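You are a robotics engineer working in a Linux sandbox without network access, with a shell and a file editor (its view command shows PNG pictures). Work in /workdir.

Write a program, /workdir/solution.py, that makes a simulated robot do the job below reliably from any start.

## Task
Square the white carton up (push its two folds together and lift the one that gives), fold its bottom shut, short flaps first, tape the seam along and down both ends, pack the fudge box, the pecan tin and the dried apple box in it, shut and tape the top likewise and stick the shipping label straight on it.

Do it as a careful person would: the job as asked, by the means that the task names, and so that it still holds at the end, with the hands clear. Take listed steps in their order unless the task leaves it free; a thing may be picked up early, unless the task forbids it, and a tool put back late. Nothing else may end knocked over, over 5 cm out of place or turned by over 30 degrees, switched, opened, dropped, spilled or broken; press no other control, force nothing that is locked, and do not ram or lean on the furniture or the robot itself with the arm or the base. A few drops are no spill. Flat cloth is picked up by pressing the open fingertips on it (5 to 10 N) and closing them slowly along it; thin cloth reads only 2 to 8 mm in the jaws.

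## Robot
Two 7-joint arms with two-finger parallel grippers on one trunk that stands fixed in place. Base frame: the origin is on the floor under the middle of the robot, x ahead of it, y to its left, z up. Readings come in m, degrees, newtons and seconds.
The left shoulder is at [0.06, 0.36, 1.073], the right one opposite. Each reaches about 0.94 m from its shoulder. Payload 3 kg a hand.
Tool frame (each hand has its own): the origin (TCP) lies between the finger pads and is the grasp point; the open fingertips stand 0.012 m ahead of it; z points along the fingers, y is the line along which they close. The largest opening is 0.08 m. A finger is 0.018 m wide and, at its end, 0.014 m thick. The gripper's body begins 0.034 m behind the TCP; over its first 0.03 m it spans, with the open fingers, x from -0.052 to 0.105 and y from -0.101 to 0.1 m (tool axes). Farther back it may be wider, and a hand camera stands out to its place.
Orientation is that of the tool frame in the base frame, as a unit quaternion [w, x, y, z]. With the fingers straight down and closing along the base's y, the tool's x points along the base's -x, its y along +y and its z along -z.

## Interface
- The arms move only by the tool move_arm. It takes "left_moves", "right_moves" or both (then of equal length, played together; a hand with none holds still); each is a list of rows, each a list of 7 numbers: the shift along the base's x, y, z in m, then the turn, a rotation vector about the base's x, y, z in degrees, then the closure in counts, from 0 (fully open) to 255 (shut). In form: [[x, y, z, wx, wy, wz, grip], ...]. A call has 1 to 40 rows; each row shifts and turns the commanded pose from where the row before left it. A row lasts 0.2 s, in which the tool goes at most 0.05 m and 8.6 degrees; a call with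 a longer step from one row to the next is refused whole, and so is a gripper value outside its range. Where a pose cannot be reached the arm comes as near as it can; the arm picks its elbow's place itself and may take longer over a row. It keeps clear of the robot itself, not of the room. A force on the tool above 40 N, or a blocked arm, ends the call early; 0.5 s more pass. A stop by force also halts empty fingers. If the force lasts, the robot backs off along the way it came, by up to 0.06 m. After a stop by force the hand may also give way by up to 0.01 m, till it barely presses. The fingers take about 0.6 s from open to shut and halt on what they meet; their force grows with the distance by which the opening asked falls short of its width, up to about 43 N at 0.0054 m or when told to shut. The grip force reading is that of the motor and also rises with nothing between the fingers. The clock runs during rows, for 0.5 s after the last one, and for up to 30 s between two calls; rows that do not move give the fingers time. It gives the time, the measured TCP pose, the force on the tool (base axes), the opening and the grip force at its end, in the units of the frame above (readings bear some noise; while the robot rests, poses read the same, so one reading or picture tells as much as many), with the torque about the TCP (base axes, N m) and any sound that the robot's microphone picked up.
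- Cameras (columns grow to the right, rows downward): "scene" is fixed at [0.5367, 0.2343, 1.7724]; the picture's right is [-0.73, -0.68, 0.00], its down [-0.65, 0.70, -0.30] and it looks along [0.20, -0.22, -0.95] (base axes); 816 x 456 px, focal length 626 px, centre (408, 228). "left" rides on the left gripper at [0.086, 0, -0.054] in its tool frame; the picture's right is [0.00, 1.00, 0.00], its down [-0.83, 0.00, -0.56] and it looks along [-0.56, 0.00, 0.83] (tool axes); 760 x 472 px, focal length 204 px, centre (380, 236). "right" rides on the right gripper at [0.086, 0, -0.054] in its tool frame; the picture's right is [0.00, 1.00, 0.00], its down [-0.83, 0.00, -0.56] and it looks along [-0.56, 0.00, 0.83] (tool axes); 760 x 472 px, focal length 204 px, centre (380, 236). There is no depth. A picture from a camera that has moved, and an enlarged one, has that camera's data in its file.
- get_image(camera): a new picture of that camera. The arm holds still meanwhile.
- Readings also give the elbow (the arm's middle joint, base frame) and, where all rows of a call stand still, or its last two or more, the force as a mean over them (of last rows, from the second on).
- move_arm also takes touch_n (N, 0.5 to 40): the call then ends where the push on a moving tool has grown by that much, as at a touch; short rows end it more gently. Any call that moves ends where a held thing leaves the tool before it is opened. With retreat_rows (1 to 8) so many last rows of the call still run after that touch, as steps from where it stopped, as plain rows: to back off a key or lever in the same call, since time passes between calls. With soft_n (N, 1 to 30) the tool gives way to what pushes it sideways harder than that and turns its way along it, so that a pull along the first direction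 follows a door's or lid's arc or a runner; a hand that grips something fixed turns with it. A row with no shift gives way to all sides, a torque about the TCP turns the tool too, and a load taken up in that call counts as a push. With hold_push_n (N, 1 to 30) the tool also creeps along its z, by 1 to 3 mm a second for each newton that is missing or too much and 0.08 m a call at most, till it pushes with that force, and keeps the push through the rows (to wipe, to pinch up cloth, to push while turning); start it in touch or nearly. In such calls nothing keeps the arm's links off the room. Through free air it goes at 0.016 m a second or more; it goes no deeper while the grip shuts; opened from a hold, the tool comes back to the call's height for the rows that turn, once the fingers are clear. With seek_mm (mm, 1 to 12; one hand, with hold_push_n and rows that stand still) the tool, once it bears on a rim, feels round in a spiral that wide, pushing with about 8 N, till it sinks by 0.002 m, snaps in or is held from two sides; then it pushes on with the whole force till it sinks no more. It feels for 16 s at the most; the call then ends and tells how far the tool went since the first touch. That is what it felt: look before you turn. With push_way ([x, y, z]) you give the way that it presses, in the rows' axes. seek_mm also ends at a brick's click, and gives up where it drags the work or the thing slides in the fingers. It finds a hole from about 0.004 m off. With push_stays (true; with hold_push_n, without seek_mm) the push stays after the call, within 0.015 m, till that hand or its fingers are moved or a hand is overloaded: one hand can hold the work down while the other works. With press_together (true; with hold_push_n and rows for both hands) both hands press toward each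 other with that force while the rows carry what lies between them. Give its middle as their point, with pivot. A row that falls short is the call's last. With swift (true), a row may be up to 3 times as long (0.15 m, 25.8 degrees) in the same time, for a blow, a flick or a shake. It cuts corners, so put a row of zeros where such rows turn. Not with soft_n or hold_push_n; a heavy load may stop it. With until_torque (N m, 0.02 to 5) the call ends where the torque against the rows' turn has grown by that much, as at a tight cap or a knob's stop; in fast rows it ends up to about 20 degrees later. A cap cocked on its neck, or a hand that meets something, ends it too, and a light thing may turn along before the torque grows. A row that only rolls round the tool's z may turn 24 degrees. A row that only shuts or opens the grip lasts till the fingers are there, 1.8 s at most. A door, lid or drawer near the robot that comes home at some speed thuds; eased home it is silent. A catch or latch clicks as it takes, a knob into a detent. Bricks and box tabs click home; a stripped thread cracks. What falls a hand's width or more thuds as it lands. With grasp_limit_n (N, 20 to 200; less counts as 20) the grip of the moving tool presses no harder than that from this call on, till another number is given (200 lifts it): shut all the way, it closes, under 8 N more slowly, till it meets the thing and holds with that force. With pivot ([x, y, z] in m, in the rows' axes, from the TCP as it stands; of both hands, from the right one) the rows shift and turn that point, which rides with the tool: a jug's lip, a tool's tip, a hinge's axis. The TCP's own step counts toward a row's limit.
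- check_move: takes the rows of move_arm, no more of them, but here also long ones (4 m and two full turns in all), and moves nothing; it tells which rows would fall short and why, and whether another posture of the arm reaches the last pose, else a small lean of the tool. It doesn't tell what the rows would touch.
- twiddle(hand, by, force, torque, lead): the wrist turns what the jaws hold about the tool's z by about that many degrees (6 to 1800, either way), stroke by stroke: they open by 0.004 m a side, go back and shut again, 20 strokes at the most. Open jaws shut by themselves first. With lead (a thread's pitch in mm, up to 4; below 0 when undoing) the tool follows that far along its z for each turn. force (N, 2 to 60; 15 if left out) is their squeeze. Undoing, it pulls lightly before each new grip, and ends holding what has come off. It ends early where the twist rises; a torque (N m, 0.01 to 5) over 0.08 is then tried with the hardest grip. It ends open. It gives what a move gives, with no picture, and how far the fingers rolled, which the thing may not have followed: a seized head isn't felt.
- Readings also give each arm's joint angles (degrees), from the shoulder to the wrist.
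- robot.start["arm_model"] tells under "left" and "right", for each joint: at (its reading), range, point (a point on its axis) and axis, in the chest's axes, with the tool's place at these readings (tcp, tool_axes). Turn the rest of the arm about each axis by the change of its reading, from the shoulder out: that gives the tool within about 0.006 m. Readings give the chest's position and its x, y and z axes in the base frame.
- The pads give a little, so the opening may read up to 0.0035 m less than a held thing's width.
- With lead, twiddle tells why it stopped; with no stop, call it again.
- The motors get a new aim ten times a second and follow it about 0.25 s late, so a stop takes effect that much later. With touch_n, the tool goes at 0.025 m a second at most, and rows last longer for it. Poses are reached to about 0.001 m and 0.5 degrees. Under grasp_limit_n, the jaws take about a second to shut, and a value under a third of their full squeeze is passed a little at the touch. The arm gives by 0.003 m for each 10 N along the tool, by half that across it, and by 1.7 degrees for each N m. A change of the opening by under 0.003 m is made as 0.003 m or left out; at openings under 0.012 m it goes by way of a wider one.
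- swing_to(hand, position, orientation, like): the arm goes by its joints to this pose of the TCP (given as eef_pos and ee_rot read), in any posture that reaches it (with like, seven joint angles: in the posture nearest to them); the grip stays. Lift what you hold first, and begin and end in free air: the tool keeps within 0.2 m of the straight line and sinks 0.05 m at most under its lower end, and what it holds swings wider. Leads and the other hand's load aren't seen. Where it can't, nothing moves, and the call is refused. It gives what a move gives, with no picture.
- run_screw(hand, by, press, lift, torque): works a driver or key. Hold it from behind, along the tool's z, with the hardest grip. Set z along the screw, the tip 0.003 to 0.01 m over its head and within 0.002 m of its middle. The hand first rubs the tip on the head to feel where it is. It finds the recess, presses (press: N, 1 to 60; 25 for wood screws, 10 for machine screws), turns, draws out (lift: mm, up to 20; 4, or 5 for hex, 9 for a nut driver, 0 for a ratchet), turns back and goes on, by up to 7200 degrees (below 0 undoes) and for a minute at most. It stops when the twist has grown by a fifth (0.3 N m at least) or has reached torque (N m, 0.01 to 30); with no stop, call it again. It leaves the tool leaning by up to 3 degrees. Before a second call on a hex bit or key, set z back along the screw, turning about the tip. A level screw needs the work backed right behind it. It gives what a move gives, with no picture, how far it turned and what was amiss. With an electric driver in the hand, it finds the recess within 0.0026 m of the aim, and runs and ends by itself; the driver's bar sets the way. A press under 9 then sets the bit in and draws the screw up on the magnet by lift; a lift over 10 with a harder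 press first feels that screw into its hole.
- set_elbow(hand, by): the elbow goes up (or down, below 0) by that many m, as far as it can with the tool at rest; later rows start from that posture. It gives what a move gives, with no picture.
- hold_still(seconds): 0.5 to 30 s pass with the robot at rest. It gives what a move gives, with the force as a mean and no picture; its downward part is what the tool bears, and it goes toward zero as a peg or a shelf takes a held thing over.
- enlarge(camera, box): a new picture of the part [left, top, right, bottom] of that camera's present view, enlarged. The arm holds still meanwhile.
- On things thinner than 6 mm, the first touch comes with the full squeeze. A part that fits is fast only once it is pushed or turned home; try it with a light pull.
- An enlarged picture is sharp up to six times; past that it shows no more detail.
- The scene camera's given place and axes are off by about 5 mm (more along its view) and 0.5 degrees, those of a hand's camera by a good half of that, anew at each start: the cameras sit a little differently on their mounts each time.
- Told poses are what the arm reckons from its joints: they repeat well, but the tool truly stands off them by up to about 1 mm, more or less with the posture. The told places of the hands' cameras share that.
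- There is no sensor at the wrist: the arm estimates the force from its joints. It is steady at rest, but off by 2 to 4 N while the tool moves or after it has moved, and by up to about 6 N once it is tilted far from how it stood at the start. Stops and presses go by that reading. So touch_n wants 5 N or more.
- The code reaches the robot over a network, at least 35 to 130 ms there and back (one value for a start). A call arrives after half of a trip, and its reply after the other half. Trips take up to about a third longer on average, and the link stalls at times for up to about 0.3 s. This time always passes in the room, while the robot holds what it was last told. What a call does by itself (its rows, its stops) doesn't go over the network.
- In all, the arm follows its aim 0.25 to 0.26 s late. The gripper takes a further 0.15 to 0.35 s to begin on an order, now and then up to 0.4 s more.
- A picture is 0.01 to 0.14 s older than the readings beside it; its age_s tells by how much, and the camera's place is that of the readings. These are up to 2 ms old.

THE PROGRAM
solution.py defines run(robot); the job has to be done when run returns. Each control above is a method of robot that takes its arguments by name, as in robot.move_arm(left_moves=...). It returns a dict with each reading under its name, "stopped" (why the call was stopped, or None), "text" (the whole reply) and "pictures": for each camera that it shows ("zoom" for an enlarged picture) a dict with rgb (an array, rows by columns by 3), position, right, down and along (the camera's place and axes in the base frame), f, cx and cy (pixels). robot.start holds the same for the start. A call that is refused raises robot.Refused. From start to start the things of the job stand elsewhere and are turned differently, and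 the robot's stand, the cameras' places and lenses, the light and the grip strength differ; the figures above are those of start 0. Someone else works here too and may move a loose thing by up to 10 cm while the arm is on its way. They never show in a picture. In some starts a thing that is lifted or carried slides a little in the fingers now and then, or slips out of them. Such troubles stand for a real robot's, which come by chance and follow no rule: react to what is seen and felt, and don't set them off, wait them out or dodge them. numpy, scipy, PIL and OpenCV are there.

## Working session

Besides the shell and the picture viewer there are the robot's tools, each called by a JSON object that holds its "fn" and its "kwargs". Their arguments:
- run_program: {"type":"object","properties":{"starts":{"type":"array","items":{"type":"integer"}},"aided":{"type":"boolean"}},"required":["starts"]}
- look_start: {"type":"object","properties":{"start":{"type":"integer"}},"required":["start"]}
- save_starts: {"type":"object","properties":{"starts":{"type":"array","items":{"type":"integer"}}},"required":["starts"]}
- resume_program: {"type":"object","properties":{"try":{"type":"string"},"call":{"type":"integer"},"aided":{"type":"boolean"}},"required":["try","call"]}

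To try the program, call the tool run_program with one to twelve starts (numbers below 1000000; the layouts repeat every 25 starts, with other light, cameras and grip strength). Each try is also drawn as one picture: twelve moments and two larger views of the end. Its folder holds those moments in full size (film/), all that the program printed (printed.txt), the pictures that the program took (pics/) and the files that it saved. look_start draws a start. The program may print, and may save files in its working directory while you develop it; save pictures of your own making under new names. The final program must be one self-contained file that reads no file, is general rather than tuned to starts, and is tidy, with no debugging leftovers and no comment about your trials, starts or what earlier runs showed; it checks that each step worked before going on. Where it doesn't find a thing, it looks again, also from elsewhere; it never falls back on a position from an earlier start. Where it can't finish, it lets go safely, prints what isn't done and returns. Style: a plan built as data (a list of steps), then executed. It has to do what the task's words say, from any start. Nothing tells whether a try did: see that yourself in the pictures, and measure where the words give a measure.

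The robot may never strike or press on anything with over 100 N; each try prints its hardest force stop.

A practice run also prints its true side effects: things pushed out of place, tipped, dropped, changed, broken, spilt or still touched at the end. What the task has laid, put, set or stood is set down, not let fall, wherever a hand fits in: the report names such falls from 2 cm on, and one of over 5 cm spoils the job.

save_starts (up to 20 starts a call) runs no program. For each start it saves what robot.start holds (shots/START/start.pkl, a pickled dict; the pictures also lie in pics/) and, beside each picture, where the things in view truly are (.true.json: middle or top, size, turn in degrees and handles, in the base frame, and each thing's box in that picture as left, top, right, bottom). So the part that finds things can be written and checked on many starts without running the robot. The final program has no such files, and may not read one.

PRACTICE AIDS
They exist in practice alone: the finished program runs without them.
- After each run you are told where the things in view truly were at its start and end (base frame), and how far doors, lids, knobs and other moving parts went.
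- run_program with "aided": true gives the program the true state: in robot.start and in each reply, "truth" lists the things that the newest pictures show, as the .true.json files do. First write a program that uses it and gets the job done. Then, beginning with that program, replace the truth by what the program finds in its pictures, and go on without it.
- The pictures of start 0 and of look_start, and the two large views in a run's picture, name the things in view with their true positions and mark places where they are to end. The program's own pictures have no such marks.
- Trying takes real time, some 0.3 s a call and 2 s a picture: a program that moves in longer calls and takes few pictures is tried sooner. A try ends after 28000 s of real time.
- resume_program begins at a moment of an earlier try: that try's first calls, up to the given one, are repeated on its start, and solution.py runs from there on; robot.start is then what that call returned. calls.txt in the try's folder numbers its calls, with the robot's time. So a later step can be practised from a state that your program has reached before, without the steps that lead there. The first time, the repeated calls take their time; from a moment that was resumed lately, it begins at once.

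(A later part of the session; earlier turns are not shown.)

```bash
cd /workdir && cat src/b_see.py
```

```text
# ---------------------------------------------------------------- the things

WHITE, RED, PURPLE, BLUE, GREEN, YELLOW, ORANGE, SLATE, DARK, HIDDEN = range(10)
TAPE = (YELLOW, ORANGE)
TABLE_HUE = (0.6, -0.12)
# A colour's hue is (log red/green, log blue/green).
HUES = [(WHITE, (0.02, -0.05)), (RED, TABLE_HUE), (PURPLE, (0.47, 0.6)), (BLUE, (-0.3, 0.4)), (GREEN, (-0.5, -0.5)),
        (YELLOW, (0.3, -1.1)), (YELLOW, (0.15, -0.75)), (ORANGE, (0.5, -0.75)), (SLATE, (-0.11, 0.15))]


def votes(pro, neutral=()):
    """For each colour, how it speaks for a thing being at a pixel."""
    table = -np.ones(HIDDEN + 1, np.float32)
    table[[HIDDEN, *neutral]] = 0
    table[list(pro)] = 1
    return table


CARTON, FUDGE, TIN, APPLE, GUN, FEEDER = "carton", "fudge box", "pecan tin", "dried apple box", "tape gun", "label feeder"
GOODS = {FUDGE: (0.1, 0.052, 0.036), TIN: (0.056, 0.056, 0.062), APPLE: (0.085, 0.05, 0.04)}
LOOSE = (*GOODS, GUN)
BODY = {name: [block((-0.5, 0.5), (-0.5, 0.5), (0, 1)) * size] for name, size in GOODS.items()}
# The gun's frame has its origin under the roll's hub and x along the handle; the feeder's is that of its label.
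HANDLE = block((-0.183, -0.056), (-0.0366, -0.0146), (0.012, 0.046))
ROLLER = vec(0.112, -0.0596, 0.029)
GUN_BODY = [HANDLE, drum(0.006, 0, 0.053, (0, 0.058)), drum(*ROLLER[:2], 0.012, (0, 0.058))]
TAPE_SPAN = np.vstack([block([x], [y], (0.005, 0.053)) for x, y in ((0.046, 0.035), (0.121, -0.052))])
LABEL = block((-0.057, 0.057), (-0.038, 0.038), [0.075])
FEEDER_BODY = [block((-0.033, 0.085), (-0.06, 0.06), (0, 0.075)), LABEL]
# A stance is a way in which a thing can rest: how it is tipped over, and the turn after which it looks the same.
FLAT = np.eye(3)
BOX_STANCES = [(FLAT, 180), (rot(X, 90), 180), (rot(X, 90) @ rot(Z, 90), 180)]
# The gun may also lie on its other side, its belly, its back or its nose: so far rolled round its handle, and pitched.
GUN_RESTS = [(0, 0), (180, 0), (90, -7), (-90, -20), (-90, 49)]
# layers: (convex solids, colour votes) to match in pictures; body: blocks to keep clear of.
Kind = namedtuple("Kind", "layers body stances")
KINDS = {
    GUN: Kind([([HANDLE, drum(0.006, 0, 0.036, [0.058])], votes([BLUE], [WHITE, SLATE, DARK, *TAPE])),
               ([*GUN_BODY, TAPE_SPAN], votes([BLUE, *TAPE], [WHITE, SLATE, DARK]))],
              GUN_BODY, [(rot(Y, pitch) @ rot(X, roll), 360) for roll, pitch in GUN_RESTS]),
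    FUDGE: Kind([(BODY[FUDGE], votes([PURPLE], [WHITE, SLATE, DARK]))], BODY[FUDGE], BOX_STANCES),
    TIN: Kind([([drum(0, 0, 0.028, (0, 0.062))], votes([GREEN, YELLOW], [WHITE, DARK, ORANGE]))],
              BODY[TIN], [(FLAT, 1), (rot(X, 90), 180)]),
    APPLE: Kind([(BODY[APPLE], votes([YELLOW], [WHITE, DARK, ORANGE]))], BODY[APPLE], BOX_STANCES),
    FEEDER: Kind([(FEEDER_BODY, votes([SLATE, DARK], [WHITE, BLUE])), ([LABEL], 2 * votes([WHITE]))], FEEDER_BODY, [(FLAT, 360)]),
}


class Placed:
    """What has a place on the table as its first three fields."""

    @property
    def place(self):
        return Place(*self[:3])

    def at(self, place, **changes):
        return self._replace(**place._asdict(), **changes)


class Thing(Placed, namedtuple("Thing", "x y yaw lift roll pitch stance name")):
    """A loose thing: its place, how far it is raised and tilted by what it rests on, and the number of its stance."""

    @classmethod
    def flat(cls, name, place):
        return cls(*place, 0, 0, 0, 0, name)

    @property
    def period(self):
        return KINDS[self.name].stances[self.stance][1]

    @property
    def size(self):
        kind = KINDS[self.name]
        return np.ptp(np.vstack(kind.body) @ kind.stances[self.stance][0].T, axis=0)

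    @property
    def askew(self):
        return bool(self.roll or self.pitch)

    def resting(self, place):
        return self.at(place, lift=0, roll=0, pitch=0)

    def turned_to(self, yaw):
        """The same thing, told by another of the turns in which it looks alike."""
        roll, pitch, _ = rot(Z, self.yaw - yaw) @ (self.roll, self.pitch, 0)
        return self._replace(yaw=yaw, roll=roll, pitch=pitch)

    def pose(self, pose):
        """A pose that is given for the thing at rest at the origin, where the thing is now."""
        middle = Z * self.size[2] / 2
        return self.place.pose(pose.moved(-middle).turned(rot(X, self.roll) @ rot(Y, self.pitch)).moved(middle + self.lift * Z))

    def tipped(self, pose):
        """A pose that is given for the thing lying flat at the origin, as it is when the thing rests there in its stance."""
        kind = KINDS[self.name]
        R, body = kind.stances[self.stance][0], np.vstack(kind.body)
        middle = Z * body[:, 2].max() / 2
        return pose.moved(-middle).turned(R).moved(-Z * ((body - middle) @ R[2]).min())

    def solids(self, parts=None):
        frame = self.pose(self.tipped(Pose(0 * Z, FLAT, 0)))
        return [part @ frame.R.T + frame.p for part in parts or KINDS[self.name].body]

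    def roof(self):
        """Points all over the thing's top."""
        spans = [np.transpose([part.min(axis=0), part.max(axis=0)]) for part in self.at(BASE).solids()]
        return self.place.point(np.vstack([lattice((xs, ys, (top, top)), 0.012) for xs, ys, (_, top) in spans]))


LENGTH, WIDTH, FLAP, BOARD = 0.22, 0.15, 0.075, 0.0035
END, SIDE = LENGTH / 2 + BOARD, WIDTH / 2 + BOARD
ON_FLAPS, ON_BOTTOM, FLOOR = 0.176, 0.1035, 0.005
# The outline of a finger as its hand's camera sees it, in tool axes from the pad's face.
FINGER_OUTLINE = np.array([(-PAD, 0, -0.0056), (-PAD, 0.009, -0.0056), (PAD, 0.009, -0.0056), (PAD, 0.009, 0.0089), (PAD, 0, 0.0089),
                           (PAD, FINGER, 0.0089), (PAD, FINGER, -0.0056), (PAD, 0.0265, -0.0236)])
PANEL = block((-1, 1), (0, 1), (0, 1))
EDGES = np.array([((u, v, 0.7), X) for v in (0, 1) for u in sweep(-0.875, 0.875, 0.125)]
                 + [((u, v, 0.7), Y) for u in (-1, 1) for v in sweep(0.125, 0.875, 0.125)])
# An edge that two panels share counts once.
OWN_EDGES = np.array([[(index % 4 < 2 or abs(u) < 1) and (index < 4 or v > 0) for u, v, _ in EDGES[:, 0]] for index in range(8)])
# Changes to try in fitting: shifts, a turn, turns that leave one end wall where it is, the shear, and each flap.
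CARTON_STEPS = np.insert(np.diag((0.005, 0.005, 1.5, 3, 5, 5, 5, 5)), [3], [(side * 0.006, 0, 3, -3, 0, 0, 0, 0) for side in HANDS], 0)
DOUBT = vec(0, 0, 1.5, 1.5, 0.45, 0.45, 0.45, 0.45)
CARD_VOTES = votes([WHITE, ORANGE], [DARK, SLATE, PURPLE, GREEN, YELLOW, BLUE])


class Carton(Placed, namedtuple("Carton", "x y yaw shear near far left right rim lying")):
    """The carton: its place, the angle of its corners, how far each flap at its mouth is folded in,
    the height of their hinges when it stands, and whether it lies with its mouth toward -x."""

    @property
    def spread(self):
        """Whether it stands with its flaps bent out, ready for packing."""
        return not self.lying and max(self.left, self.right) < -20

    def holds(self, thing):
        return self.rim == ON_BOTTOM and (abs(self.place.local((thing.x, thing.y, 0))) < (SIDE, END, 1)).all()

    def panels(self):
        """For the four walls and then their flaps: the middle of the foot, and the half width, height and thickness."""
        across = vec(sin(self.shear), -cos(self.shear), 0) * WIDTH / 2
        along, outward = Y * LENGTH / 2, vec(cos(self.shear), sin(self.shear), 0)
        walls, flaps = [], []
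        for middle, half, normal, angle, drop in (
                (-across, along, -X, self.near, 0), (across, along, X, self.far, 0),
                (along, across, outward, self.left, 0.004), (-along, across, -outward, self.right, 0.004)):
            up, face = Z * cos(angle) - normal * sin(angle), normal * cos(angle) + Z * sin(angle)
            walls.append((middle, half, self.rim * Z, BOARD * normal))
            flaps.append((middle + (self.rim - drop) * Z, 0.98 * half, FLAP * up, BOARD * face))
        panels = np.array(walls + flaps)
        if self.lying:
            panels = panels @ rot(Y, 90)
            panels[:, 0] += (self.rim + FLAP) / 2, 0, across[0] + BOARD
        return self.place.point(panels[:, 0]), panels[:, 1:] @ rot(Z, self.yaw).T

    def solids(self, hollow=False):
        feet, sizes = self.panels()
        corners = feet[:, None] + PANEL @ sizes
        return list(corners) if hollow else [np.vstack(corners[:4]), *corners[4:]]

    def edges(self, eye):
        """Points on the panels' edges that show from the eye, and each edge's direction there."""
        feet, sizes = self.panels()
        points, ways = (feet[:, None] + EDGES[:, 0] @ sizes)[OWN_EDGES], (EDGES[:, 1] @ sizes)[OWN_EDGES]
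        start, end = ((p - feet[:, None]) @ np.linalg.inv(sizes) - (0, 0.5, 0.5) for p in (eye, points))
        part = start[..., 2:] / (start - end + 1e-9)[..., 2:]
        crossed = (abs(start + part * (end - start)) < (1, 0.5, 1)) & (0 < part) & (part < 0.99)
        shown = ~crossed.all(axis=2).any(axis=0)
        return points[shown], ways[shown]


# ---------------------------------------------------------------- seeing

class View:
    """A picture, sorted into colours."""

    def __init__(self, picture, hidden):
        rgb = cv2.GaussianBlur(picture["rgb"].astype(np.float32), (0, 0), 0.7) + 4
        self.rgb = cv2.resize(rgb, None, fx=2, fy=2)
        self.eye = np.array(picture["position"]) - TABLE_TOP
        self.axes = np.array([picture["right"], picture["down"], picture["along"]], float)
        self.focal, self.centre = 2 * picture["f"], 2 * vec(picture["cx"], picture["cy"]) - 0.5
        self.hidden = self.cover(hidden, 10)
        self.hidden[int(self.centre[1] + 0.74 * self.focal):] = True
        shade = cv2.GaussianBlur(np.log(self.rgb[..., 1]), (0, 0), 1.2)
        self.slopes = np.dstack([*np.gradient(shade), ~self.hidden])
        self.colours = None

    def hues(self):
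        return np.log(self.rgb[..., ::2] / self.rgb[..., 1:2])

    def table_light(self):
        """The colour cast and the brightness that the red table top shows."""
        seen = ~self.hidden[::4, ::4]
        hues, bright = self.hues()[::4, ::4][seen], self.rgb[::4, ::4, 0][seen]
        reddish = abs(hues[:, 1] - TABLE_HUE[1]) < 0.35
        table = reddish & (hues[:, 0] > np.percentile(hues[reddish, 0], 95) - 0.2)
        return np.median(hues[table], axis=0) - TABLE_HUE, np.median(bright[table])

    def sort_colours(self, cast, brightness):
        ticks = (np.arange(128) - 63.5) / 32
        gaps = [np.add.outer((ticks - red) ** 2, (ticks - blue) ** 2) for _, (red, blue) in HUES]
        nearest = np.array([colour for colour, _ in HUES], np.uint8)[np.argmin(gaps, axis=0)]
        index = np.clip((self.hues() - np.float32(cast)) * 32 + 64, 0, 127).astype(np.uint8)
        self.colours = nearest[index[..., 0], index[..., 1]]
        self.colours[(self.colours == WHITE) & (self.rgb[..., 1] < 0.55 * brightness)] = DARK
        self.colours[(self.colours == SLATE) & (self.rgb[..., 1] > 0.9 * brightness)] = WHITE
        self.colours[self.hidden] = HIDDEN

    def project(self, points):
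        seen = (points - self.eye) @ self.axes.T
        return self.centre + self.focal * seen[..., :2] / np.maximum(seen[..., 2:], 0.02)

    def draw(self, mask, solids, corner=(0, 0)):
        for points in solids:
            outline = cv2.convexHull(np.rint((self.project(points) - corner) * 16).astype(np.int32))
            cv2.fillConvexPoly(mask, outline, 1, shift=4)
        return mask

    def cover(self, solids, margin=0):
        """The pixels that the solids cover."""
        ahead = [points for points in solids if ((points - self.eye) @ self.axes[2]).max() > 0.02]
        mask = self.draw(np.zeros(self.rgb.shape[:2], np.uint8), ahead)
        return cv2.dilate(mask, np.ones((2 * margin + 1,) * 2)) > 0

    def sample(self, image, points, outside=0):
        """The image's values where a grid of points shows."""
        return cv2.remap(image, self.project(points).astype(np.float32), None, cv2.INTER_NEAREST,
                         borderMode=cv2.BORDER_CONSTANT, borderValue=outside)

    def shows(self, colours, points):
        """For each point, whether the picture has one of the colours there."""
        return np.isin(self.sample(self.colours, points[None], HIDDEN)[0], colours)

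    def contrast(self, points, ways, robot=False):
        """How well the picture bears out edges that run these ways through the points."""
        run = self.project(points + 0.01 * ways) - self.project(points)
        down, right, seen = self.sample(self.slopes, points[None])[0].T
        slope = abs(right * run[:, 1] - down * run[:, 0]) / (np.linalg.norm(run, axis=1) + 1e-9)
        return (slope / (slope + (0.1 if robot else 0.012)) - 0.45) @ np.maximum(seen, robot)

    def mount_error(self, pose):
        """How far a hand's camera sits off its stated place, in tool axes, going by where the open fingers show."""
        corners = FINGER_OUTLINE + pose.w / 2 * Y
        marks = np.array([(start + part * way, way) * vec(1, side, 1) for start, way in zip(corners, np.diff(corners, axis=0))
                          for part in sweep(0.15, 0.85, 0.14) for side in (1, -1)]) @ pose.R.T

        def score(error):
            return self.contrast(marks[:, 0] + pose.p - pose.R @ error, marks[:, 1], robot=True) - 2e4 * error @ error

        return climb(score, max(block(*[sweep(-0.009, 0.009, 0.0015)] * 3), key=score), 0.001 * np.eye(3), 4)[0]

    def ground(self):
        """Where each pixel's ray meets the table's plane."""
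        columns, rows = np.meshgrid(*(np.arange(n, dtype=np.float32) for n in self.rgb.shape[1::-1]))
        rays = np.dstack([columns - self.centre[0], rows - self.centre[1], np.full_like(rows, self.focal)]) @ self.axes
        return self.eye + rays * (self.eye[2] / np.maximum(-rays[..., 2:], 1))


class Evidence:
    """The votes of the pixels of one picture around some solids."""

    def __init__(self, view, ballot, solids, margin):
        points = np.vstack(solids)
        self.view, self.pixel = view, max((points.mean(0) - view.eye) @ view.axes[2], 0.05) / view.focal
        pixels, size = view.project(points), np.array(ballot.shape[::-1])
        self.corner = np.clip(pixels.min(0) - margin / self.pixel, 0, size - 2).astype(int)
        end = np.clip(pixels.max(0) + margin / self.pixel, self.corner + 2, size).astype(int)
        self.ballot = ballot[self.corner[1]:end[1], self.corner[0]:end[0]]
        self.soft = cv2.GaussianBlur(self.ballot, (0, 0), 2)

    def mask(self, solids):
        return self.view.draw(np.zeros(self.soft.shape, np.uint8), solids, self.corner)

    def score(self, solids):
        """The area that speaks for the solids less that against them, in square centimetres."""
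        mask = self.mask(solids)
        return cv2.mean(self.soft, mask)[0] * cv2.countNonZero(mask) * (100 * self.pixel) ** 2

    def tally(self, solids):
        """Pixel counts: for and against inside the outline, all inside, and for and against just outside."""
        mask = self.mask(solids)
        rim, band = (cv2.dilate(mask, np.ones((2 * int(width / self.pixel) + 1,) * 2)) for width in (0.003, 0.012))
        inside, outside = self.ballot[mask > 0], self.ballot[band > rim]
        return vec((inside > 0).sum(), (inside < 0).sum(), inside.size, (outside > 0).sum(), (outside < 0).sum() + 0.2 * outside.size)


# Shares of the pixels: for a thing and against it inside its outline, and for it just outside.
Match = namedtuple("Match", "pro contra spill")


def match(evidence, solids):
    pro, contra, inside, spill, clean = sum(item.tally(solids) for item in evidence)
    return Match(pro / (inside + 1), contra / (inside + 1), spill / (spill + clean + 1))


def climb(score, start, steps, levels):
    """Pattern search for the values with the highest score, by steps that halve from level to level."""
    best, steps = np.array(start, float), np.vstack([steps, -steps])
    top = score(best)
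    for level in range(levels):
        for _ in range(10):
            before = best
            for change in steps / 2 ** level:
                if change.any() and (value := score(best + change)) > top:
                    best, top = best + change, value
            if best is before:
                break
            if (value := score(2 * best - before)) > top:
                best, top = 2 * best - before, value
    return best, top


def fit_thing(guess, layers, fallen):
    """The score and the state of the thing near the guess that best fits the evidence for its layers."""
    def score(values):
        thing = Thing(*values, *guess[6:])
        area = sum(item.score(parts) for solids, items in layers for parts in [thing.solids(solids)] for item in items)
        sunk = max(0, -min(part[:, 2].min() for part in thing.solids())) if fallen else 0
        return area - abs(area) * (0.03 * bool(guess.stance) + abs(values[3:]) @ (0.5, 0.001, 0.001) + 5 * sunk)

    steps = np.diag((0.02, 0.02, 14 * (guess.period > 1), 0.02, 14, 14))
    start = max((climb(score, guess._replace(yaw=yaw)[:6], steps[:3], 2) for yaw in range(0, guess.period, 30)), key=lambda end: end[1])[0]
    if fallen:
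        rays = [item.view.eye - (*start[:2], 0) for item in layers[0][1]]
        steps = np.vstack([steps] + [0.02 * vec(x / z, y / z, 0, 1, 0, 0) for x, y, z in rays])
    values, top = climb(score, start, steps if fallen else steps[:3] / 4, 5)
    return top, Thing(*values, *guess[6:])._replace(yaw=wrap(values[2], guess.period))


CELL = 0.005
GRID = np.dstack(np.meshgrid(np.arange(0.2, 1.35, CELL), np.arange(-0.95, 1.15, CELL), 0.0, indexing="ij"))


def cells(chart, points):
    """The values of a chart of the table under the points."""
    index = np.clip(np.rint((points[..., :2] - GRID[0, 0, :2]) / CELL), 0, np.array(chart.shape) - 1).astype(int)
    return chart[index[..., 0], index[..., 1]]


def footprint(points):
    corners = np.rint((points[:, 1::-1] - GRID[0, 0, 1::-1]) / CELL * 16).astype(np.int32)
    return cv2.fillConvexPoly(np.zeros(GRID.shape[:2], np.uint8), cv2.convexHull(corners), 1, shift=4) > 0


def depth(region):
    """How far each cell lies inside the region."""
    return cv2.distanceTransform(region.astype(np.uint8), cv2.DIST_L2, 5) * CELL


def patches(region, width, area):
    """The parts of a region that are at least so wide and so large."""
    opened = cv2.morphologyEx(region.astype(np.uint8), cv2.MORPH_OPEN, np.ones((round(width / CELL),) * 2))
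    _, labels, stats, _ = cv2.connectedComponentsWithStats(opened)
    return (labels > 0) & (stats[labels, cv2.CC_STAT_AREA] * CELL ** 2 > area)


class Scene:
    """What is known of the table and the things on it."""

    def __init__(self, rig):
        self.rig, self.light, self.mount_errors = rig, {}, {hand: [] for hand in HANDS}
        self.things, self.carton = {}, None
        self.table = self.clutter = np.zeros(GRID.shape[:2], bool)

    def look(self, *hands):
        views = []
        for hand in hands:
            view, pose, errors = View(self.rig.picture(hand), self.rig.solids(hand)), self.rig.pose(hand), self.mount_errors[hand]
            if hand not in self.light:
                self.light[hand] = view.table_light()
            if len(errors) < 5 and pose.w > 0.075:
                errors.append(view.mount_error(pose))
            view.eye += pose.R @ np.median(errors, axis=0)
            view.sort_colours(*self.light[hand])
            views.append(view)
        return views

    def bodies(self, but=()):
        parts = [part for name, thing in self.things.items() if name not in but for part in thing.solids()]
        return parts + (self.carton.solids(self.carton.spread) if self.carton and CARTON not in but else [])

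    def heights(self, but=(), margin=0.01):
        """A chart of how high things stand on the table."""
        chart = np.minimum(1.6 * depth(self.clutter) + 0.02 * self.clutter, 0.3 * ("clutter" not in but)).astype(np.float32)
        for points in self.bodies(but):
            chart = np.maximum(chart, footprint(points) * np.float32(points[:, 2].max()))
        return cv2.dilate(chart, cv2.getStructuringElement(cv2.MORPH_ELLIPSE, (2 * round(margin / CELL) + 1,) * 2))

    def heights_of(self, name):
        return self.heights(but=[other for other in (*KINDS, CARTON, "clutter") if other != name])

    def chart_table(self, views):
        red = np.any([view.sample(view.colours, GRID, HIDDEN) == RED for view in views], axis=0)
        top = patches(red, 0.025, 0.01) | self.table
        if not top.any():
            raise Trouble("the table is not in sight")
        self.table = footprint(GRID[top])

    def chart_clutter(self, views):
        """Chart whatever stands on the table besides the things of the job."""
        bare, taken = np.zeros((2, *GRID.shape[:2]), bool)
        for view in views:
            colours = view.sample(np.where(view.cover(self.bodies(), 8), np.uint8(HIDDEN), view.colours), GRID, HIDDEN)
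            bare |= colours == RED
            taken |= (colours != RED) & (colours != HIDDEN)
        self.clutter = patches(taken & ~bare & (depth(self.table) > 0.025), 0.015, 0.0005)

    def peaks(self, views, ballots, height, size, near):
        """The likeliest spots on the table for a thing of that size."""
        charts = [view.sample(np.maximum(ballot, 0), GRID + height * Z) for view, ballot in zip(views, ballots)]
        chart = cv2.blur((np.max(charts, axis=0) + np.mean(charts, axis=0)) * (self.table & ~self.clutter), (round(size / CELL),) * 2)
        if near:
            chart[np.linalg.norm(GRID[..., :2] - near[:2], axis=2) > 0.15] = 0
        spots, floor = [], 0.2 * chart.max()
        while len(spots) < 4 and chart.max() > floor:
            spots.append(GRID[np.unravel_index(chart.argmax(), chart.shape)][:2])
            chart[np.linalg.norm(GRID[..., :2] - spots[-1], axis=2) < 1.3 * size] = 0
        return spots

    def ballots(self, views, table, name):
        """Each picture's votes on a thing, without those that the other things account for."""
        ballots, carton = [], self.carton
        for view in views:
            ballot, covered = table[view.colours], view.cover(self.bodies([name]), 2)
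            telling = np.isin(view.colours, (PURPLE, GREEN, BLUE))
            if name in GOODS:
                yellow = view.cover(self.bodies([name, FUDGE, FEEDER, CARTON]), 2)
                if carton and not carton.spread:
                    yellow |= view.cover(carton.solids(), 2)
                telling |= ~yellow
            ballots.append(ballot * (~covered | (view.colours == RED) | (telling & (ballot > 0))))
        return ballots

    def seek(self, name, views, lost=False):
        """Find a thing in the pictures and note how it lies; tell whether it was found.

        One that is lost may lie anywhere, in any stance and on anything."""
        kind, last = KINDS[name], None if lost else self.things.get(name)
        ballots = [self.ballots(views, table, name) for _, table in kind.layers]
        outline, lift, found = np.vstack(kind.layers[0][0]), last.lift if last else 0, []
        fallen = lost or bool(last and last.askew)
        for spot in self.peaks(views, ballots[0], lift + 0.8 * outline[:, 2].max(), np.ptp(outline[:, 1]), last):
            around = [Place(*spot, yaw).point(outline + lift * Z) for yaw in range(0, 360, 45)]
            layers = [(solids, [Evidence(view, ballot, around, 0.04) for view, ballot in zip(views, layer)])
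                      for (solids, _), layer in zip(kind.layers, ballots)]
            stances = range(len(kind.stances)) if fallen else [last.stance if last else 0]
            thing = max(fit_thing(Thing(*spot, 0, lift, 0, 0, stance, name), layers, fallen) for stance in stances)[1]
            if fallen and not cells(self.heights([name], 0), thing.roof()).any():
                floor = FLOOR * self.carton.holds(thing)
                thing = max(fit_thing(Thing(*thing[:3], floor, 0, 0, stance, name), layers, False) for stance in stances)[1]
            fits = [match(items, thing.solids(solids)) for solids, items in layers]
            if min(fit.pro for fit in fits) > 0.15:
                found.append((fits[-1].pro - 2 * fits[-1].contra - 1.5 * fits[-1].spill, thing))
        quality, thing = max(found, default=(0, None))
        if quality > 0.05:
            self.things[name] = thing
        return quality > 0.05

    def fit_carton(self, views, guesses, flat=False):
        """The carton near one of the guesses that best fits the pictures, and how well it does."""
        plain = (depth(self.table) > 0.01) & (depth(~self.clutter) > 0.015)
        around = [part for guess in guesses for part in guess.solids()]
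        evidence = [Evidence(view, np.where(cells(plain, view.ground()), ballot, np.minimum(ballot, 0)), around, 0.14)
                    for view, ballot in zip(views, self.ballots(views, CARD_VOTES, CARTON))]
        results = []
        for guess in guesses:
            def outline(values, guess=guess):
                solids = Carton(*values, *guess[8:]).solids()
                return sum(item.score(solids) for item in evidence) - np.sqrt(1 + abs(values - guess[:8])) @ DOUBT

            def score(values, guess=guess, outline=outline):
                carton = Carton(*values, *guess[8:])
                return outline(values) + 0.4 * sum(view.contrast(*carton.edges(view.eye)) for view in views)

            values, top = climb(outline, guess[:8], 8 * CARTON_STEPS[:3], 7 if flat else 4)
            if not flat:
                values = max((climb(score, start, CARTON_STEPS[:6], 2)[0] for start in (values, guess[:8])), key=score)
                for flap in np.eye(8, dtype=bool)[4:]:
                    values = max([values] + [np.where(flap, angle, values) for angle in range(-70, 106, 5)], key=score)
                values, top = climb(score, values, CARTON_STEPS, 4)
            results.append((top, Carton(*values, *guess[8:])))
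        carton = max(results)[1]
        return carton, match(evidence, carton.solids())

    def seek_carton(self, views, guesses):
        """Find the carton near one of the guesses and note how it is; tell whether it was found."""
        carton, fit = self.fit_carton(views, guesses)
        found = fit.pro > 0.08 + 3 * fit.contra
        if found:
            self.carton = carton
        return found

    def seek_lost_carton(self, views):
        spots = self.peaks(views, self.ballots(views, votes([WHITE]), CARTON), 0.07, 0.15, None)
        return any(self.seek_carton(views, [self.carton.at(Place(*spot, self.carton.yaw + turn)) for turn in (-45, 0, 45, 90)])
                   for spot in sorted(spots, key=self.carton.place.distance))

    def seek_flat_carton(self, views):
        """Find the flat carton, and by the slits between its flaps which way round it lies."""
        found = []
        for spot in self.peaks(views, self.ballots(views, votes([WHITE]), CARTON), 0, 0.22, None):
            guesses = [Carton(*spot, yaw, 2, 0, 0, 0, 0, ON_FLAPS, True) for yaw in (-40, 0, 40)]
            carton, fit = self.fit_carton(views, guesses, flat=True)
            if fit.pro > 0.4 and fit.contra < 0.08 and fit.spill < 0.25:
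                found.append((fit.spill + fit.contra - fit.pro, carton))
        if not found:
            return False
        carton = min(found)[1]
        carton = carton._replace(yaw=wrap(carton.yaw, 180))
        slit = {}
        for side in HANDS:
            ys = side * (LENGTH - WIDTH) / 2 + np.arange(-0.015, 0.015, 0.001)
            lines = carton.place.point([[(end * x, y, 0.01) for y in ys] for end in (1, -1) for x in sweep(0.06, 0.115, 0.005)])
            rows = np.vstack([view.sample(view.rgb[..., 1] * ~view.hidden, lines) for view in views])
            rows = rows[rows.min(axis=1) > 0]
            slit[side] = np.median(1 - rows.min(axis=1) / np.median(rows, axis=1)) if len(rows) else 0.15
        self.carton = carton._replace(yaw=carton.yaw - 180 * (slit[RIGHT] > slit[LEFT]))
        return True
```

```bash
cd /workdir && cat v/fakelib.py fake.sh v/t1.py; cat dev/extra.py; cat dev/sub.py
```

```text
import inspect,glob,pickle,os,time,traceback
exec(compile(''.join(open(f).read() for f in sorted(glob.glob('src/*.py'))),'sol','exec'))
from PIL import Image
np.set_printoptions(precision=3,suppress=True,linewidth=170)
L=pickle.load(open('dev/layouts.pkl','rb'));VERB=os.environ.get('V');L[11][0][GUN]=(.9,.56,-20);L[11][3][(GRID[...,1]>.46)&(GRID[...,0]<1.05)]=0
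class Fake:
    class Refused(Exception): pass
    def __init__(s,S): s.start=S;s.t=0;s.calls=0;s.pics=0;s.notes={};s.pts=[]
    def bind(s,job):
        s.job=job;s.q={h:job.rig.joints(h) for h in HANDS};s.aim=dict(job.rig.aim)
    def note(s,k,v,extra=''):
        if k not in s.notes: s.notes[k]=[0,extra,'<'.join(f'{x.function}:{x.lineno-x.frame.f_code.co_firstlineno}' for x in inspect.stack(0) if hasattr(Job,x.function) and x.function!='travel')]
        s.notes[k][0]=max(s.notes[k][0],round(float(v),3))
    def reply(s):
        r={'stopped':None}
        for h in HANDS:
            a=s.aim[h];n=NAME[h];r.update({n+'_eef_pos':a.p+TABLE_TOP,n+'_ee_rot':np.roll(Rotation.from_matrix(a.R).as_quat(),1),n+'_gripper_width':a.w,n+'_joint angles':s.q[h],n+'_force':[0,0,0]})
        return r
    def check(s,chart):
        P={}
        for h in HANDS:
            a=s.aim[h];J=s.job.rig.arms[h].forward(s.q[h])[2];ball=np.vstack([np.eye(3),-np.eye(3)])
            P[h]=np.vstack([hand_points(a),J[5]+ball*.055,(J[5]*.7+J[3]*.3)+ball*.06]);p=P[h]
            pen=(cells(chart,p)-p[:,2])*cells(s.job.scene.table,p)
            if pen.max()>.002 and not(pen[:len(HAND_POINTS)].max()<=.002 and pen[-12:].max()<=.002): s.note('hit'+NAME[h][0],pen.max(),p[pen.argmax()])
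            if s.rec: s.pts.append(s.job.station.local(p[p[:,2]<.1]))
        d=np.linalg.norm(P[1][::5,None]-P[-1][::5],axis=2).min()
        if d<.012: s.note('hands',.012-d)
    def move_arm(s,left_moves=None,right_moves=None,**kw):
        s.calls+=1;chart=s.job.scene.heights(but=['carton']+[GUN]*s.gun+list(s.job.held or ())[:1],margin=0)
        for i in range(len(left_moves or right_moves)):
            for h,rows in((LEFT,left_moves),(RIGHT,right_moves)):
                if not rows: continue
                r=np.array(rows[i]);assert np.linalg.norm(r[:3])<=.05 and np.linalg.norm(r[3:6])<=8.6
                a=s.aim[h];a=s.aim[h]=Pose(a.p+r[:3],Rotation.from_rotvec(r[3:6],degrees=True).as_matrix()@a.R,.08*(1-r[6]/255))
                q,miss=s.job.rig.arms[h].solve(a,s.q[h],40)
                if abs(q-s.q[h]).max()>35: s.note('jump'+NAME[h][0],abs(q-s.q[h]).max(),I(q))
                s.q[h]=q
                if miss>.002: s.note('miss'+NAME[h][0],miss,I(q)+f' {s.job.rig.arms[h].slack(a):.3f}')
            s.t+=.2
            if i%2==0: s.check(chart)
        s.check(chart);s.t+=.5;return s.reply()
    def swing_to(s,hand,position,orientation,like):
        h=LEFT if hand=='left' else RIGHT;s.aim[h]=a=Pose(np.array(position)-TABLE_TOP,Rotation.from_quat(np.roll(orientation,-1)).as_matrix(),s.aim[h].w)
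        q,miss=s.job.rig.arms[h].solve(a,like,100);s.t+=6;s.note('sw'+hand[0],abs(q-s.q[h]).max().round(),I(q))
        if VERB: print('    swing',hand,s.q[h].round(),q.round())
        s.q[h]=q
        if miss>.002: s.note('swing',miss,q.round())
        return s.reply()
def look(self,*c): self.rig.robot.pics+=len(c);return [type("V",(),{"shows":lambda *a:np.zeros(1)})()]
Scene.look=look;Scene.seek=lambda *a,**k:True
Scene.fit_carton=lambda self,v,g,*a,**k:(g[0],Match(1,0,0))
Job.check_held=lambda s:None;Job.pinch=lambda s,*h:s.rig.grip(h,0)
Job.taped=lambda s,side:s.tp[side]
Job.labelled=lambda s:s.tp.get(0,s.now=="press_label") or s.tp.update({0:True})
_rt=Job.roll_tape
def rt(s): _rt(s);s.tp[LEFT]=True
Job.roll_tape=rt
_ob=Job.observe
def ob(s,*g,**k):
    if s.now=='spin': s.tp[RIGHT]=True
    if s.now in('stand_up','clear_table') and g: g=g[-1:]
    if s.now=='lay_down': g=s.outcomes
    return _ob(s,*g,**k)
Job.observe=ob
def feel(self,place,poses,d,f): self.rig.move(place,{LEFT:poses[:6]});return 5
Job.feel=feel
if os.path.exists('dev/fake_more.py'): exec(open('dev/fake_more.py').read())

def setup(s):
    places,carton,table,clutter,S=L[s];f=Fake(S);job=Job(f);f.bind(job);sc=job.scene
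    sc.things={k:Thing.flat(k,Place(*v)) for k,v in places.items()};sc.carton=Carton(*carton);sc.carton=sc.carton if sc.carton.shear<90 else sc.carton._replace(shear=2,yaw=sc.carton.yaw-180)
    sc.table=table;sc.clutter=clutter;f.rec=0;f.gun=0;job.now='';next(job.lookouts());job.station=job.choose_station();return job,f,sc
def I(v): return '['+' '.join(f'{x:.0f}' for x in v)+']'
#!/bin/bash
export OMP_NUM_THREADS=1 OPENBLAS_NUM_THREADS=1
L=${1:-range(25)}
S="list($L)[::2]" timeout 570 python3 -u - < v/fake.py > v/o1.txt 2>&1 &
O=v/b.png S="list($L)[1::2]" timeout 570 python3 -u - < v/fake.py > v/o2.txt 2>&1; wait; cat v/o1.txt v/o2.txt | grep -vE "(return_gun|clear_table) \[[^{]*$" | cut -c1-200
exec(open('v/fakelib.py').read())
job,f,sc=setup(4);rig=job.rig;job.go_home(*HANDS);res=[]
ql=[rig.arms[1].follow(line([rig.aim[1],Place(*p).pose(GUN_GRASP)]),rig.joints(1))[0] for p in [(.8,.5,-50),(.75,.65,-30)]];pl=[Place(*p).pose(GUN_GRASP) for p in [(.8,.5,-50),(.75,.65,-30)]]
job.travel(BASE,{-1:SURVEY[-1].moved((-.15,-.2,0))})
for x,y,yaw,sl in product((.6,.66),(.05,.15),(-60,-45,-30,-15,0),(0,-15,-30)):
    left=Place(x,y,yaw).pose(rolling(0,.27,sl));axes=left.R@GUN_GRASP.R.T;end=vec(HANDLE[0,0]+.008,*HANDLE.mean(axis=0)[1:])
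    Ls=[rig.arms[1].follow(line([p,left,left.backed(.07),left]),q) for p,q in zip(pl,ql)];sl_=max(l[1] for l in Ls)
    if sl_>1: continue
    for a,b in((0,180),(0,-180),(180,0),(-180,0)):
        T=[Pose(left.p+axes@(end-GUN_GRASP.p),axes@rot(X,r)@reaching(90),0) for r in sweep(a,b,30)]
        P,st=rig.route(-1,[T[0].backed(.08)],T);q=rig.arms[-1].follow(P+T[:1],rig.joints(-1))[0];q2=rig.arms[-1].follow(line(T),q)[0]
        res.append((st+sl_,-round(min(rig.arms[-1].margin(q),rig.arms[-1].margin(q2),*[rig.arms[1].margin(l[0]) for l in Ls])),x,y,yaw,sl,a,b,I(Ls[0][0]),I(q),I(q2),round(rig.arms[-1].slack(T[0].backed(.08)),3)))
for r in sorted(res)[:14]: print(*r)
def droptest(self):
    rig,scene=self.rig,self.scene;self.go_home(*HANDS)
    rng=np.random.default_rng(int(abs(rig.robot.start['left_eef_pos'][0])*1e4)+CFG.get('seed',0))
    self.make_handy(GUN,self.station.point(WORK_ROOM))
    self.take(self.approach(GUN,neat=True));self.carry(CARRYING)
    path=between(rig.aim[LEFT],self.station.pose(rolling(.2,rng.choice([.176,.104])+.12,40)));k=int(rng.uniform(.1,1)*len(path))+1
    rig.move(BASE,{LEFT:path[:k]},.049,8.5);print('drop at',k,len(path),rig.aim[LEFT].p)
    rig.grip([LEFT],.04);rig.grip([LEFT],.06);self.lose()
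    for views in islice(self.lookouts(),2):
        save(scene,'tape',views,GUN);t=rig.robot.T.get('blue tape gun')
    print(t and {k:t[k] for k in('centre','yaw','handles')})
PLAN[1:]=[Step('drop test',droptest)];ATTEMPTS=1
import glob,re
def path(f): return glob.glob(f'src/{f}_*.py')[0] if len(f)==1 else f
def sub(f,a,b):
    f=path(f);s=open(f).read();assert s.count(a)==1,(f,a,s.count(a));open(f,'w').write(s.replace(a,b))
def redef(f,name,new,indent='    '):
    f=path(f)
    s=open(f).read();m=re.search(r'^'+indent+'def '+name+r'\(.*?\n(?=\n*(?:'+indent+r'\S|\S|\Z))',s,re.S|re.M);assert m,name
    new=new.strip('\n');open(f,'w').write(s[:m.start()]+new+'\n'+s[m.end():] if new else s[:m.start()]+s[m.end():].lstrip('\n'))
```

```bash
cd /workdir && cat v/fake.py; cat mk.py; ls dev; cat dev/hook.py 2>/dev/null | head -120; cat brief.sh
```

```text
exec(open('v/fakelib.py').read())
cv2.setNumThreads(1)
tiles=[];allp=[]
for s in eval(os.environ.get('S','range(25)')):
    places,carton,table,clutter,S=L[s];f=Fake(S);job=Job(f);f.bind(job);sc=job.scene;t0=time.time()
    sc.things={k:Thing.flat(k,Place(*v)) for k,v in places.items()};sc.carton=Carton(*carton);sc.carton=sc.carton if sc.carton.shear<90 else sc.carton._replace(shear=2,yaw=sc.carton.yaw-180);sc.table=table;sc.clutter=clutter;f.rec=0;f.gun=0
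    im=np.zeros(GRID.shape,np.uint8);im[table]=(90,30,30);im[clutter]=(120,120,60)
    def draw(col):
        for b in sc.bodies(): m=footprint(b);im[m&(depth(m)<.008)]=col
    draw((150,150,150));sw=[]
    next(job.lookouts());job.station=job.choose_station()
    print(s,'station',np.array(job.station),'D',round(job.station.distance((.06,-.36)),3))
    for i,st in enumerate(PLAN[1:],1):
        f.notes={};n=job.now=st.action.__name__;job.tp={1:False,-1:False}
        if 'mess' in globals(): mess(job,i,n,st)
        before=dict(sc.things);f.rec=n in('fold_short_flaps','fold_long_flaps','spin','lay_down','spread_flaps');f.gun=n=='tape_half'
        try: st.action(job,*st.arguments)
        except Exception as e: print('  ',i,n,'EXC',repr(e) if isinstance(e,Trouble) else traceback.format_exc()[-400:]);break
        mv=[k[:5] for k in sc.things if sc.things[k].place.distance(before[k])>.001 and not(n=='pack' and k==st.arguments[0])]
        sw+=[f'{i}{k[2]}' for k in f.notes if k in('swl','swr')];f.notes={k:v for k,v in f.notes.items() if k not in('swl','swr') or VERB}
        if f.notes or mv: print('  ',i,n,mv or '',str(f.notes or '').replace('array',''))
        if n=='spin' and i<10: draw((0,255,0))
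    print('   t',round(f.t),round(time.time()-t0),'swings',*sw)
    t=np.ascontiguousarray(im[30:190,70:360][::-1,::-1]);cv2.putText(t,str(s),(3,14),0,.5,(255,255,255));tiles.append(t);allp+=f.pts
tiles+=[tiles[0]*0]*(-len(tiles)%5)
Image.fromarray(np.vstack([np.hstack(tiles[i:i+5]) for i in range(0,len(tiles),5)])).save(os.environ.get('O','v/a.png'))
if VERB:
    p=np.vstack(allp)
    for y in np.arange(.28,-.3,-.02): print(f'{y:5.2f}',' '.join((lambda m:f'{p[m,2].min()*1000:3.0f}' if m.any() else '  .')((abs(p[:,0]-x)<=.01)&(abs(p[:,1]-y)<=.01)) for x in np.arange(-.22,.22,.02)))
import sys,glob,pickle,base64,py_compile,os
cfg={k:eval(v) for k,v in(a.split('=') for a in sys.argv[1:] if '=' in a)}
s=''.join(open(f).read() for f in sorted(glob.glob('src/*.py')))
if 'final' not in sys.argv:
    if 'run' in cfg:
        d=glob.glob(f"runs/{cfg['run']:03d}_start{cfg.get('s','*')}")[0];n,start,state=pickle.load(open(f"{d}/ck_{cfg['first']}.pkl",'rb'))
        cfg.update(call=n,start=base64.b64encode(pickle.dumps(start)),state=state);print('resume',os.path.basename(d),'call',n)
    s+='\nCFG='+repr(cfg)+'\n'+open('dev/truth.py').read()+(open('dev/extra.py').read() if 'extra' in sys.argv else '')+open('dev/hook.py').read()
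open('solution.py','w').write(s);py_compile.compile('solution.py',doraise=True)
d_job_old.py
e1.py
e2.py
extra.py
hook.py
layouts.pkl
lib.py
src_053
src_055
src_061
st.py
sub.py
truth.py


# ================================================================ development hook
import builtins,pickle,base64,zlib,time,traceback,inspect
np.set_printoptions(precision=3,suppress=True,linewidth=170)
_log=open('log.txt','w');_trace=open('trace.txt','w')
def print(*a,**k): builtins.print(*a,file=_log,flush=True);builtins.print('##',*a,file=_trace,flush=True)
def I(v): return '['+' '.join(f'{x:.0f}' for x in v)+']'
ROWS=[]
class Spy:
    def __init__(s,robot): s.r=robot;s.start=robot.start;s.Refused=robot.Refused;s.T={};s.n=CFG.get('call',0);s.clock=0;s.last=robot.start
    def __getattr__(s,name):
        def call(**k):
            r=getattr(s.r,name)(**k);s.n+=1
            if name in('move_arm','swing_to','hold_still','set_elbow'):
                ROWS.append((name,k,{q:v for q,v in s.last.items() if q[:4] in('left','righ')},{q:v for q,v in r.items() if q[:4] in('left','righ','cloc')}));s.T={};s.last=r;s.clock=r['clock']
                who=[f'{f.function}:{f.lineno}' for f in inspect.stack(0) if hasattr(Job,f.function)][:2]
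                t=f"{s.n} {r['clock']:.0f}s {name[:2]} {'<'.join(who)}"
                for h in('left','right'):
                    if h+'_moves' in k or k.get('hand')==h or np.linalg.norm(r[h+'_force'])>7:
                        t+=f" |{h[0]} p{I((np.array(r[h+'_eef_pos'])-TABLE_TOP)*1000)} w{r[h+'_gripper_width']*1000:.1f} F{I(r[h+'_force'])} q{I(r[h+'_joint angles'])}"
                extra=r['text'].split('clock')[0].strip()
                builtins.print(t,extra[:200],file=_trace,flush=True)
                if r['stopped'] or max(np.linalg.norm(r[h+'_force'])*(h+'_moves' in k) for h in('left','right'))>CFG.get('fmax',28): print('   !',t,r['stopped'] or '')
                if 'sound' in r['text']: print('   sound',s.n,who,[l for l in r['text'].split('\n') if 'sound' in l])
            for t in r.get('truth') or []:
                if name in('get_image','enlarge'): s.T[t['name']]=t
            return r
        return call
def plain(x):
    if isinstance(x,(Place,Carton,Pose,Thing)): return ('@'+type(x).__name__,tuple(x))
    if isinstance(x,dict): return {k:plain(v) for k,v in x.items() if k not in('pictures','truth')}
    return x
def rich(x):
    if isinstance(x,tuple) and x and isinstance(x[0],str) and x[0][0]=='@': return globals()[x[0][1:]](*x[1])
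    if isinstance(x,dict): return {k:rich(v) for k,v in x.items()}
    return x
def scene_state(sc): return plain({k:v for k,v in vars(sc).items() if k!='rig'})
_init=View.__init__
def _view(s,picture,*a): _init(s,picture,*a);s.raw=(picture,*a)
View.__init__=_view
def save(sc,what,views,*args):
    spy=sc.rig.robot;raw=[({**v.raw[0],'position':v.eye+TABLE_TOP,'rgb':cv2.imencode('.png',v.raw[0]['rgb'])[1]},*v.raw[1:]) for v in views]
    cams=[getattr(v,'camera',None) for v in views]
    open(f'see_{spy.n:03d}_{what}.pk','wb').write(zlib.compress(pickle.dumps((STEP[0],scene_state(sc),raw,cams,[plain(a) for a in args],spy.T)),1))
_look=Scene.look
def look(sc,*cams):
    V=_look(sc,*cams)
    for v,c in zip(V,cams): v.camera=c
    return V
Scene.look=look
_seek=Scene.seek
def seek(sc,name,views,*a,**k):
    save(sc,name.split()[0],views,name);was=sc.things.get(name);ok=_seek(sc,name,views,*a,**k);T=sc.rig.robot.T;P=true_places(T).get(name)
    if P is None: print(f'    see {name}',ok and np.array(sc.things[name][:7]));return ok
    bad=not ok;more=''
    if ok:
        p=sc.things[name];e=np.r_[P.local(p.place.point((0,0,0)))[:2]*1000,wrap(p.yaw-P.yaw,p.period)];bad=abs(e).max()>CFG.get('tol',9)
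        if k or any(p[3:7]): more=f'{np.array(p[3:7])}'
    if was and was.place.distance(P)>.015: more+=f' MOVED {I(1000*(np.array(P[:2])-was[:2]))} {wrap(P.yaw-was.yaw,was.period):.0f}'
    if k or bad: t=T['blue tape gun' if name==GUN else name];more+=f" LOST? c{np.array(t['centre'])} size{np.array(t['size'])}"
    print(f'    see {sc.rig.robot.n} {name}',I(e) if ok else 'MISSED','BAD'*int(bad),more)
    if CFG.get('truth')==1 or(CFG.get('truth') and bad and not k): sc.things[name]=Thing.flat(name,P);ok=True
    return ok
Scene.seek=seek
def compare(sc,c,extra=''):
    spy=sc.rig.robot;t=true_carton(spy.T,c)
    if t is None: print('    carton',spy.n,np.array(c[:3]),I(c[3:8]),extra);return c
    e=np.r_[t.place.local(c.place.point((0,0,0)))[:2]*1000,np.array(c[2:8])-t[2:8]];bad=abs(e[:2]).max()>CFG.get('tol',9)-3 or abs(e[2])>CFG.get("tol",9)/3 or abs(e[3])>8 or abs(e[4:]).max()>25 or t.lying!=c.lying
    print('    carton',spy.n,np.array(t[:3]),I(t[3:8]),'lying'*t.lying,'err',I(e),extra,'BAD'*int(bad))
    return t if CFG.get('truth')==1 or(CFG.get('truth') and bad) else c
_fit=Scene.fit_carton;_flat=Scene.seek_flat_carton;QUIET=[0];STEP=[0]
def fit(sc,views,guesses,*a,**k):
    if not QUIET[0]: save(sc,'carton',views,*guesses)
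    c,m=_fit(sc,views,guesses,*a,**k)
    return (c,m) if QUIET[0] else (compare(sc,c,np.round(m,2)),m)
def flat(sc,views):
    save(sc,'flat',views);QUIET[0]=1;ok=_flat(sc,views);QUIET[0]=0
    if not ok:
        print('    flat carton MISSED')
        if not CFG.get('truth'): return ok
        sc.carton=Carton(0,0,0,2,0,0,0,0,ON_FLAPS,True)
    sc.carton=compare(sc,sc.carton);return True
Scene.fit_carton=fit;Scene.seek_flat_carton=flat
def zoom(job,half=.3):
    spy=job.rig.robot
    if not hasattr(job.rig,'sc'): job.rig.sc={k:v for k,v in spy.get_image(camera='scene')['pictures']['scene'].items() if k!='rgb'}
    pic=job.rig.sc;d=job.scene.carton.place.point((0,0,.1))+TABLE_TOP-pic['position'];z=d@pic['along']
    u,v=pic['cx']+pic['f']*(d@pic['right'])/z,pic['cy']+pic['f']*(d@pic['down'])/z;W,H=2*pic['cx'],2*pic['cy']
    w=min(pic['f']*half/z,W/2);h=w*H/W;u=np.clip(u,w,W-w);v=np.clip(v,h,H-h);spy.enlarge(camera='scene',box=[int(u-w),int(v-h),int(u+w),int(v+h)])
def traced(index,step):
    def action(job,*a):
        spy=job.rig.robot;STEP[0]=index
        if index<CFG.get('first',0) and CFG.get('state'): return
        if CFG.get('state'):
            J,S,R=map(rich,pickle.loads(zlib.decompress(base64.b64decode(CFG.pop('state')))))
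            vars(job).update(J);vars(job.scene).update(S);vars(job.rig).update(R)
            if step.action in(Job.tape_half,Job.spin,Job.lay_label): job.views=dict(zip(HANDS,job.scene.look(*HANDS)))
        if index>CFG.get('last',99)+1: return
        st=(plain({k:v for k,v in vars(job).items() if k not in('rig','scene','views','outcomes')}),scene_state(job.scene),plain({k:v for k,v in vars(job.rig).items() if k not in('robot','arms')}))
        pickle.dump((spy.n,plain(START[0]),base64.b64encode(zlib.compress(pickle.dumps(st)))),open(f'ck_{index}.pkl','wb'))
        if index>CFG.get('last',99): return
        print(f'{index} {step.what} @{spy.n} {spy.clock:.0f}s')
        try: return step.action(job,*a)
        except Exception as e: print('   TROUBLE',spy.n,repr(e) if isinstance(e,Trouble) else traceback.format_exc()[-700:]);raise
        finally:
            if job.scene.carton and CFG.get('zoom',1): zoom(job)
    return step._replace(action=action)
PLAN[:]=[traced(i,s) for i,s in enumerate(PLAN)]
_run=run;START=[0]
def run(robot):
    spy=Spy(robot)
    if CFG.get('start'): spy.start=pickle.loads(base64.b64decode(CFG['start']))
    START[0]=spy.start
    try: _run(spy)
    except Exception: print(traceback.format_exc()[-900:]);builtins.print('EXC')
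    pickle.dump((plain(spy.start),ROWS),open('rows.pkl','wb'))
    print(f'end @{spy.n} {spy.clock:.0f}s')
#!/bin/bash
# brief.sh [run]: troubles only
n=${1:-$(ls runs | tail -1 | cut -d_ -f1)}
for d in $(ls -d runs/${n}_* | sort -V); do echo "== $d $(tail -1 $d/log.txt)"; awk '/^[0-9]+ /{h=$0;next} /^(end|Not done|Could not|The carton)/||/TROUBLE.*was stopped/{next} /^    (see|carton)/&&!/BAD|MISS|MOVED|LOST/{next} {if(h)print h;h="";print}' $d/log.txt | cut -c1-${W:-210}; done; date +%T
```

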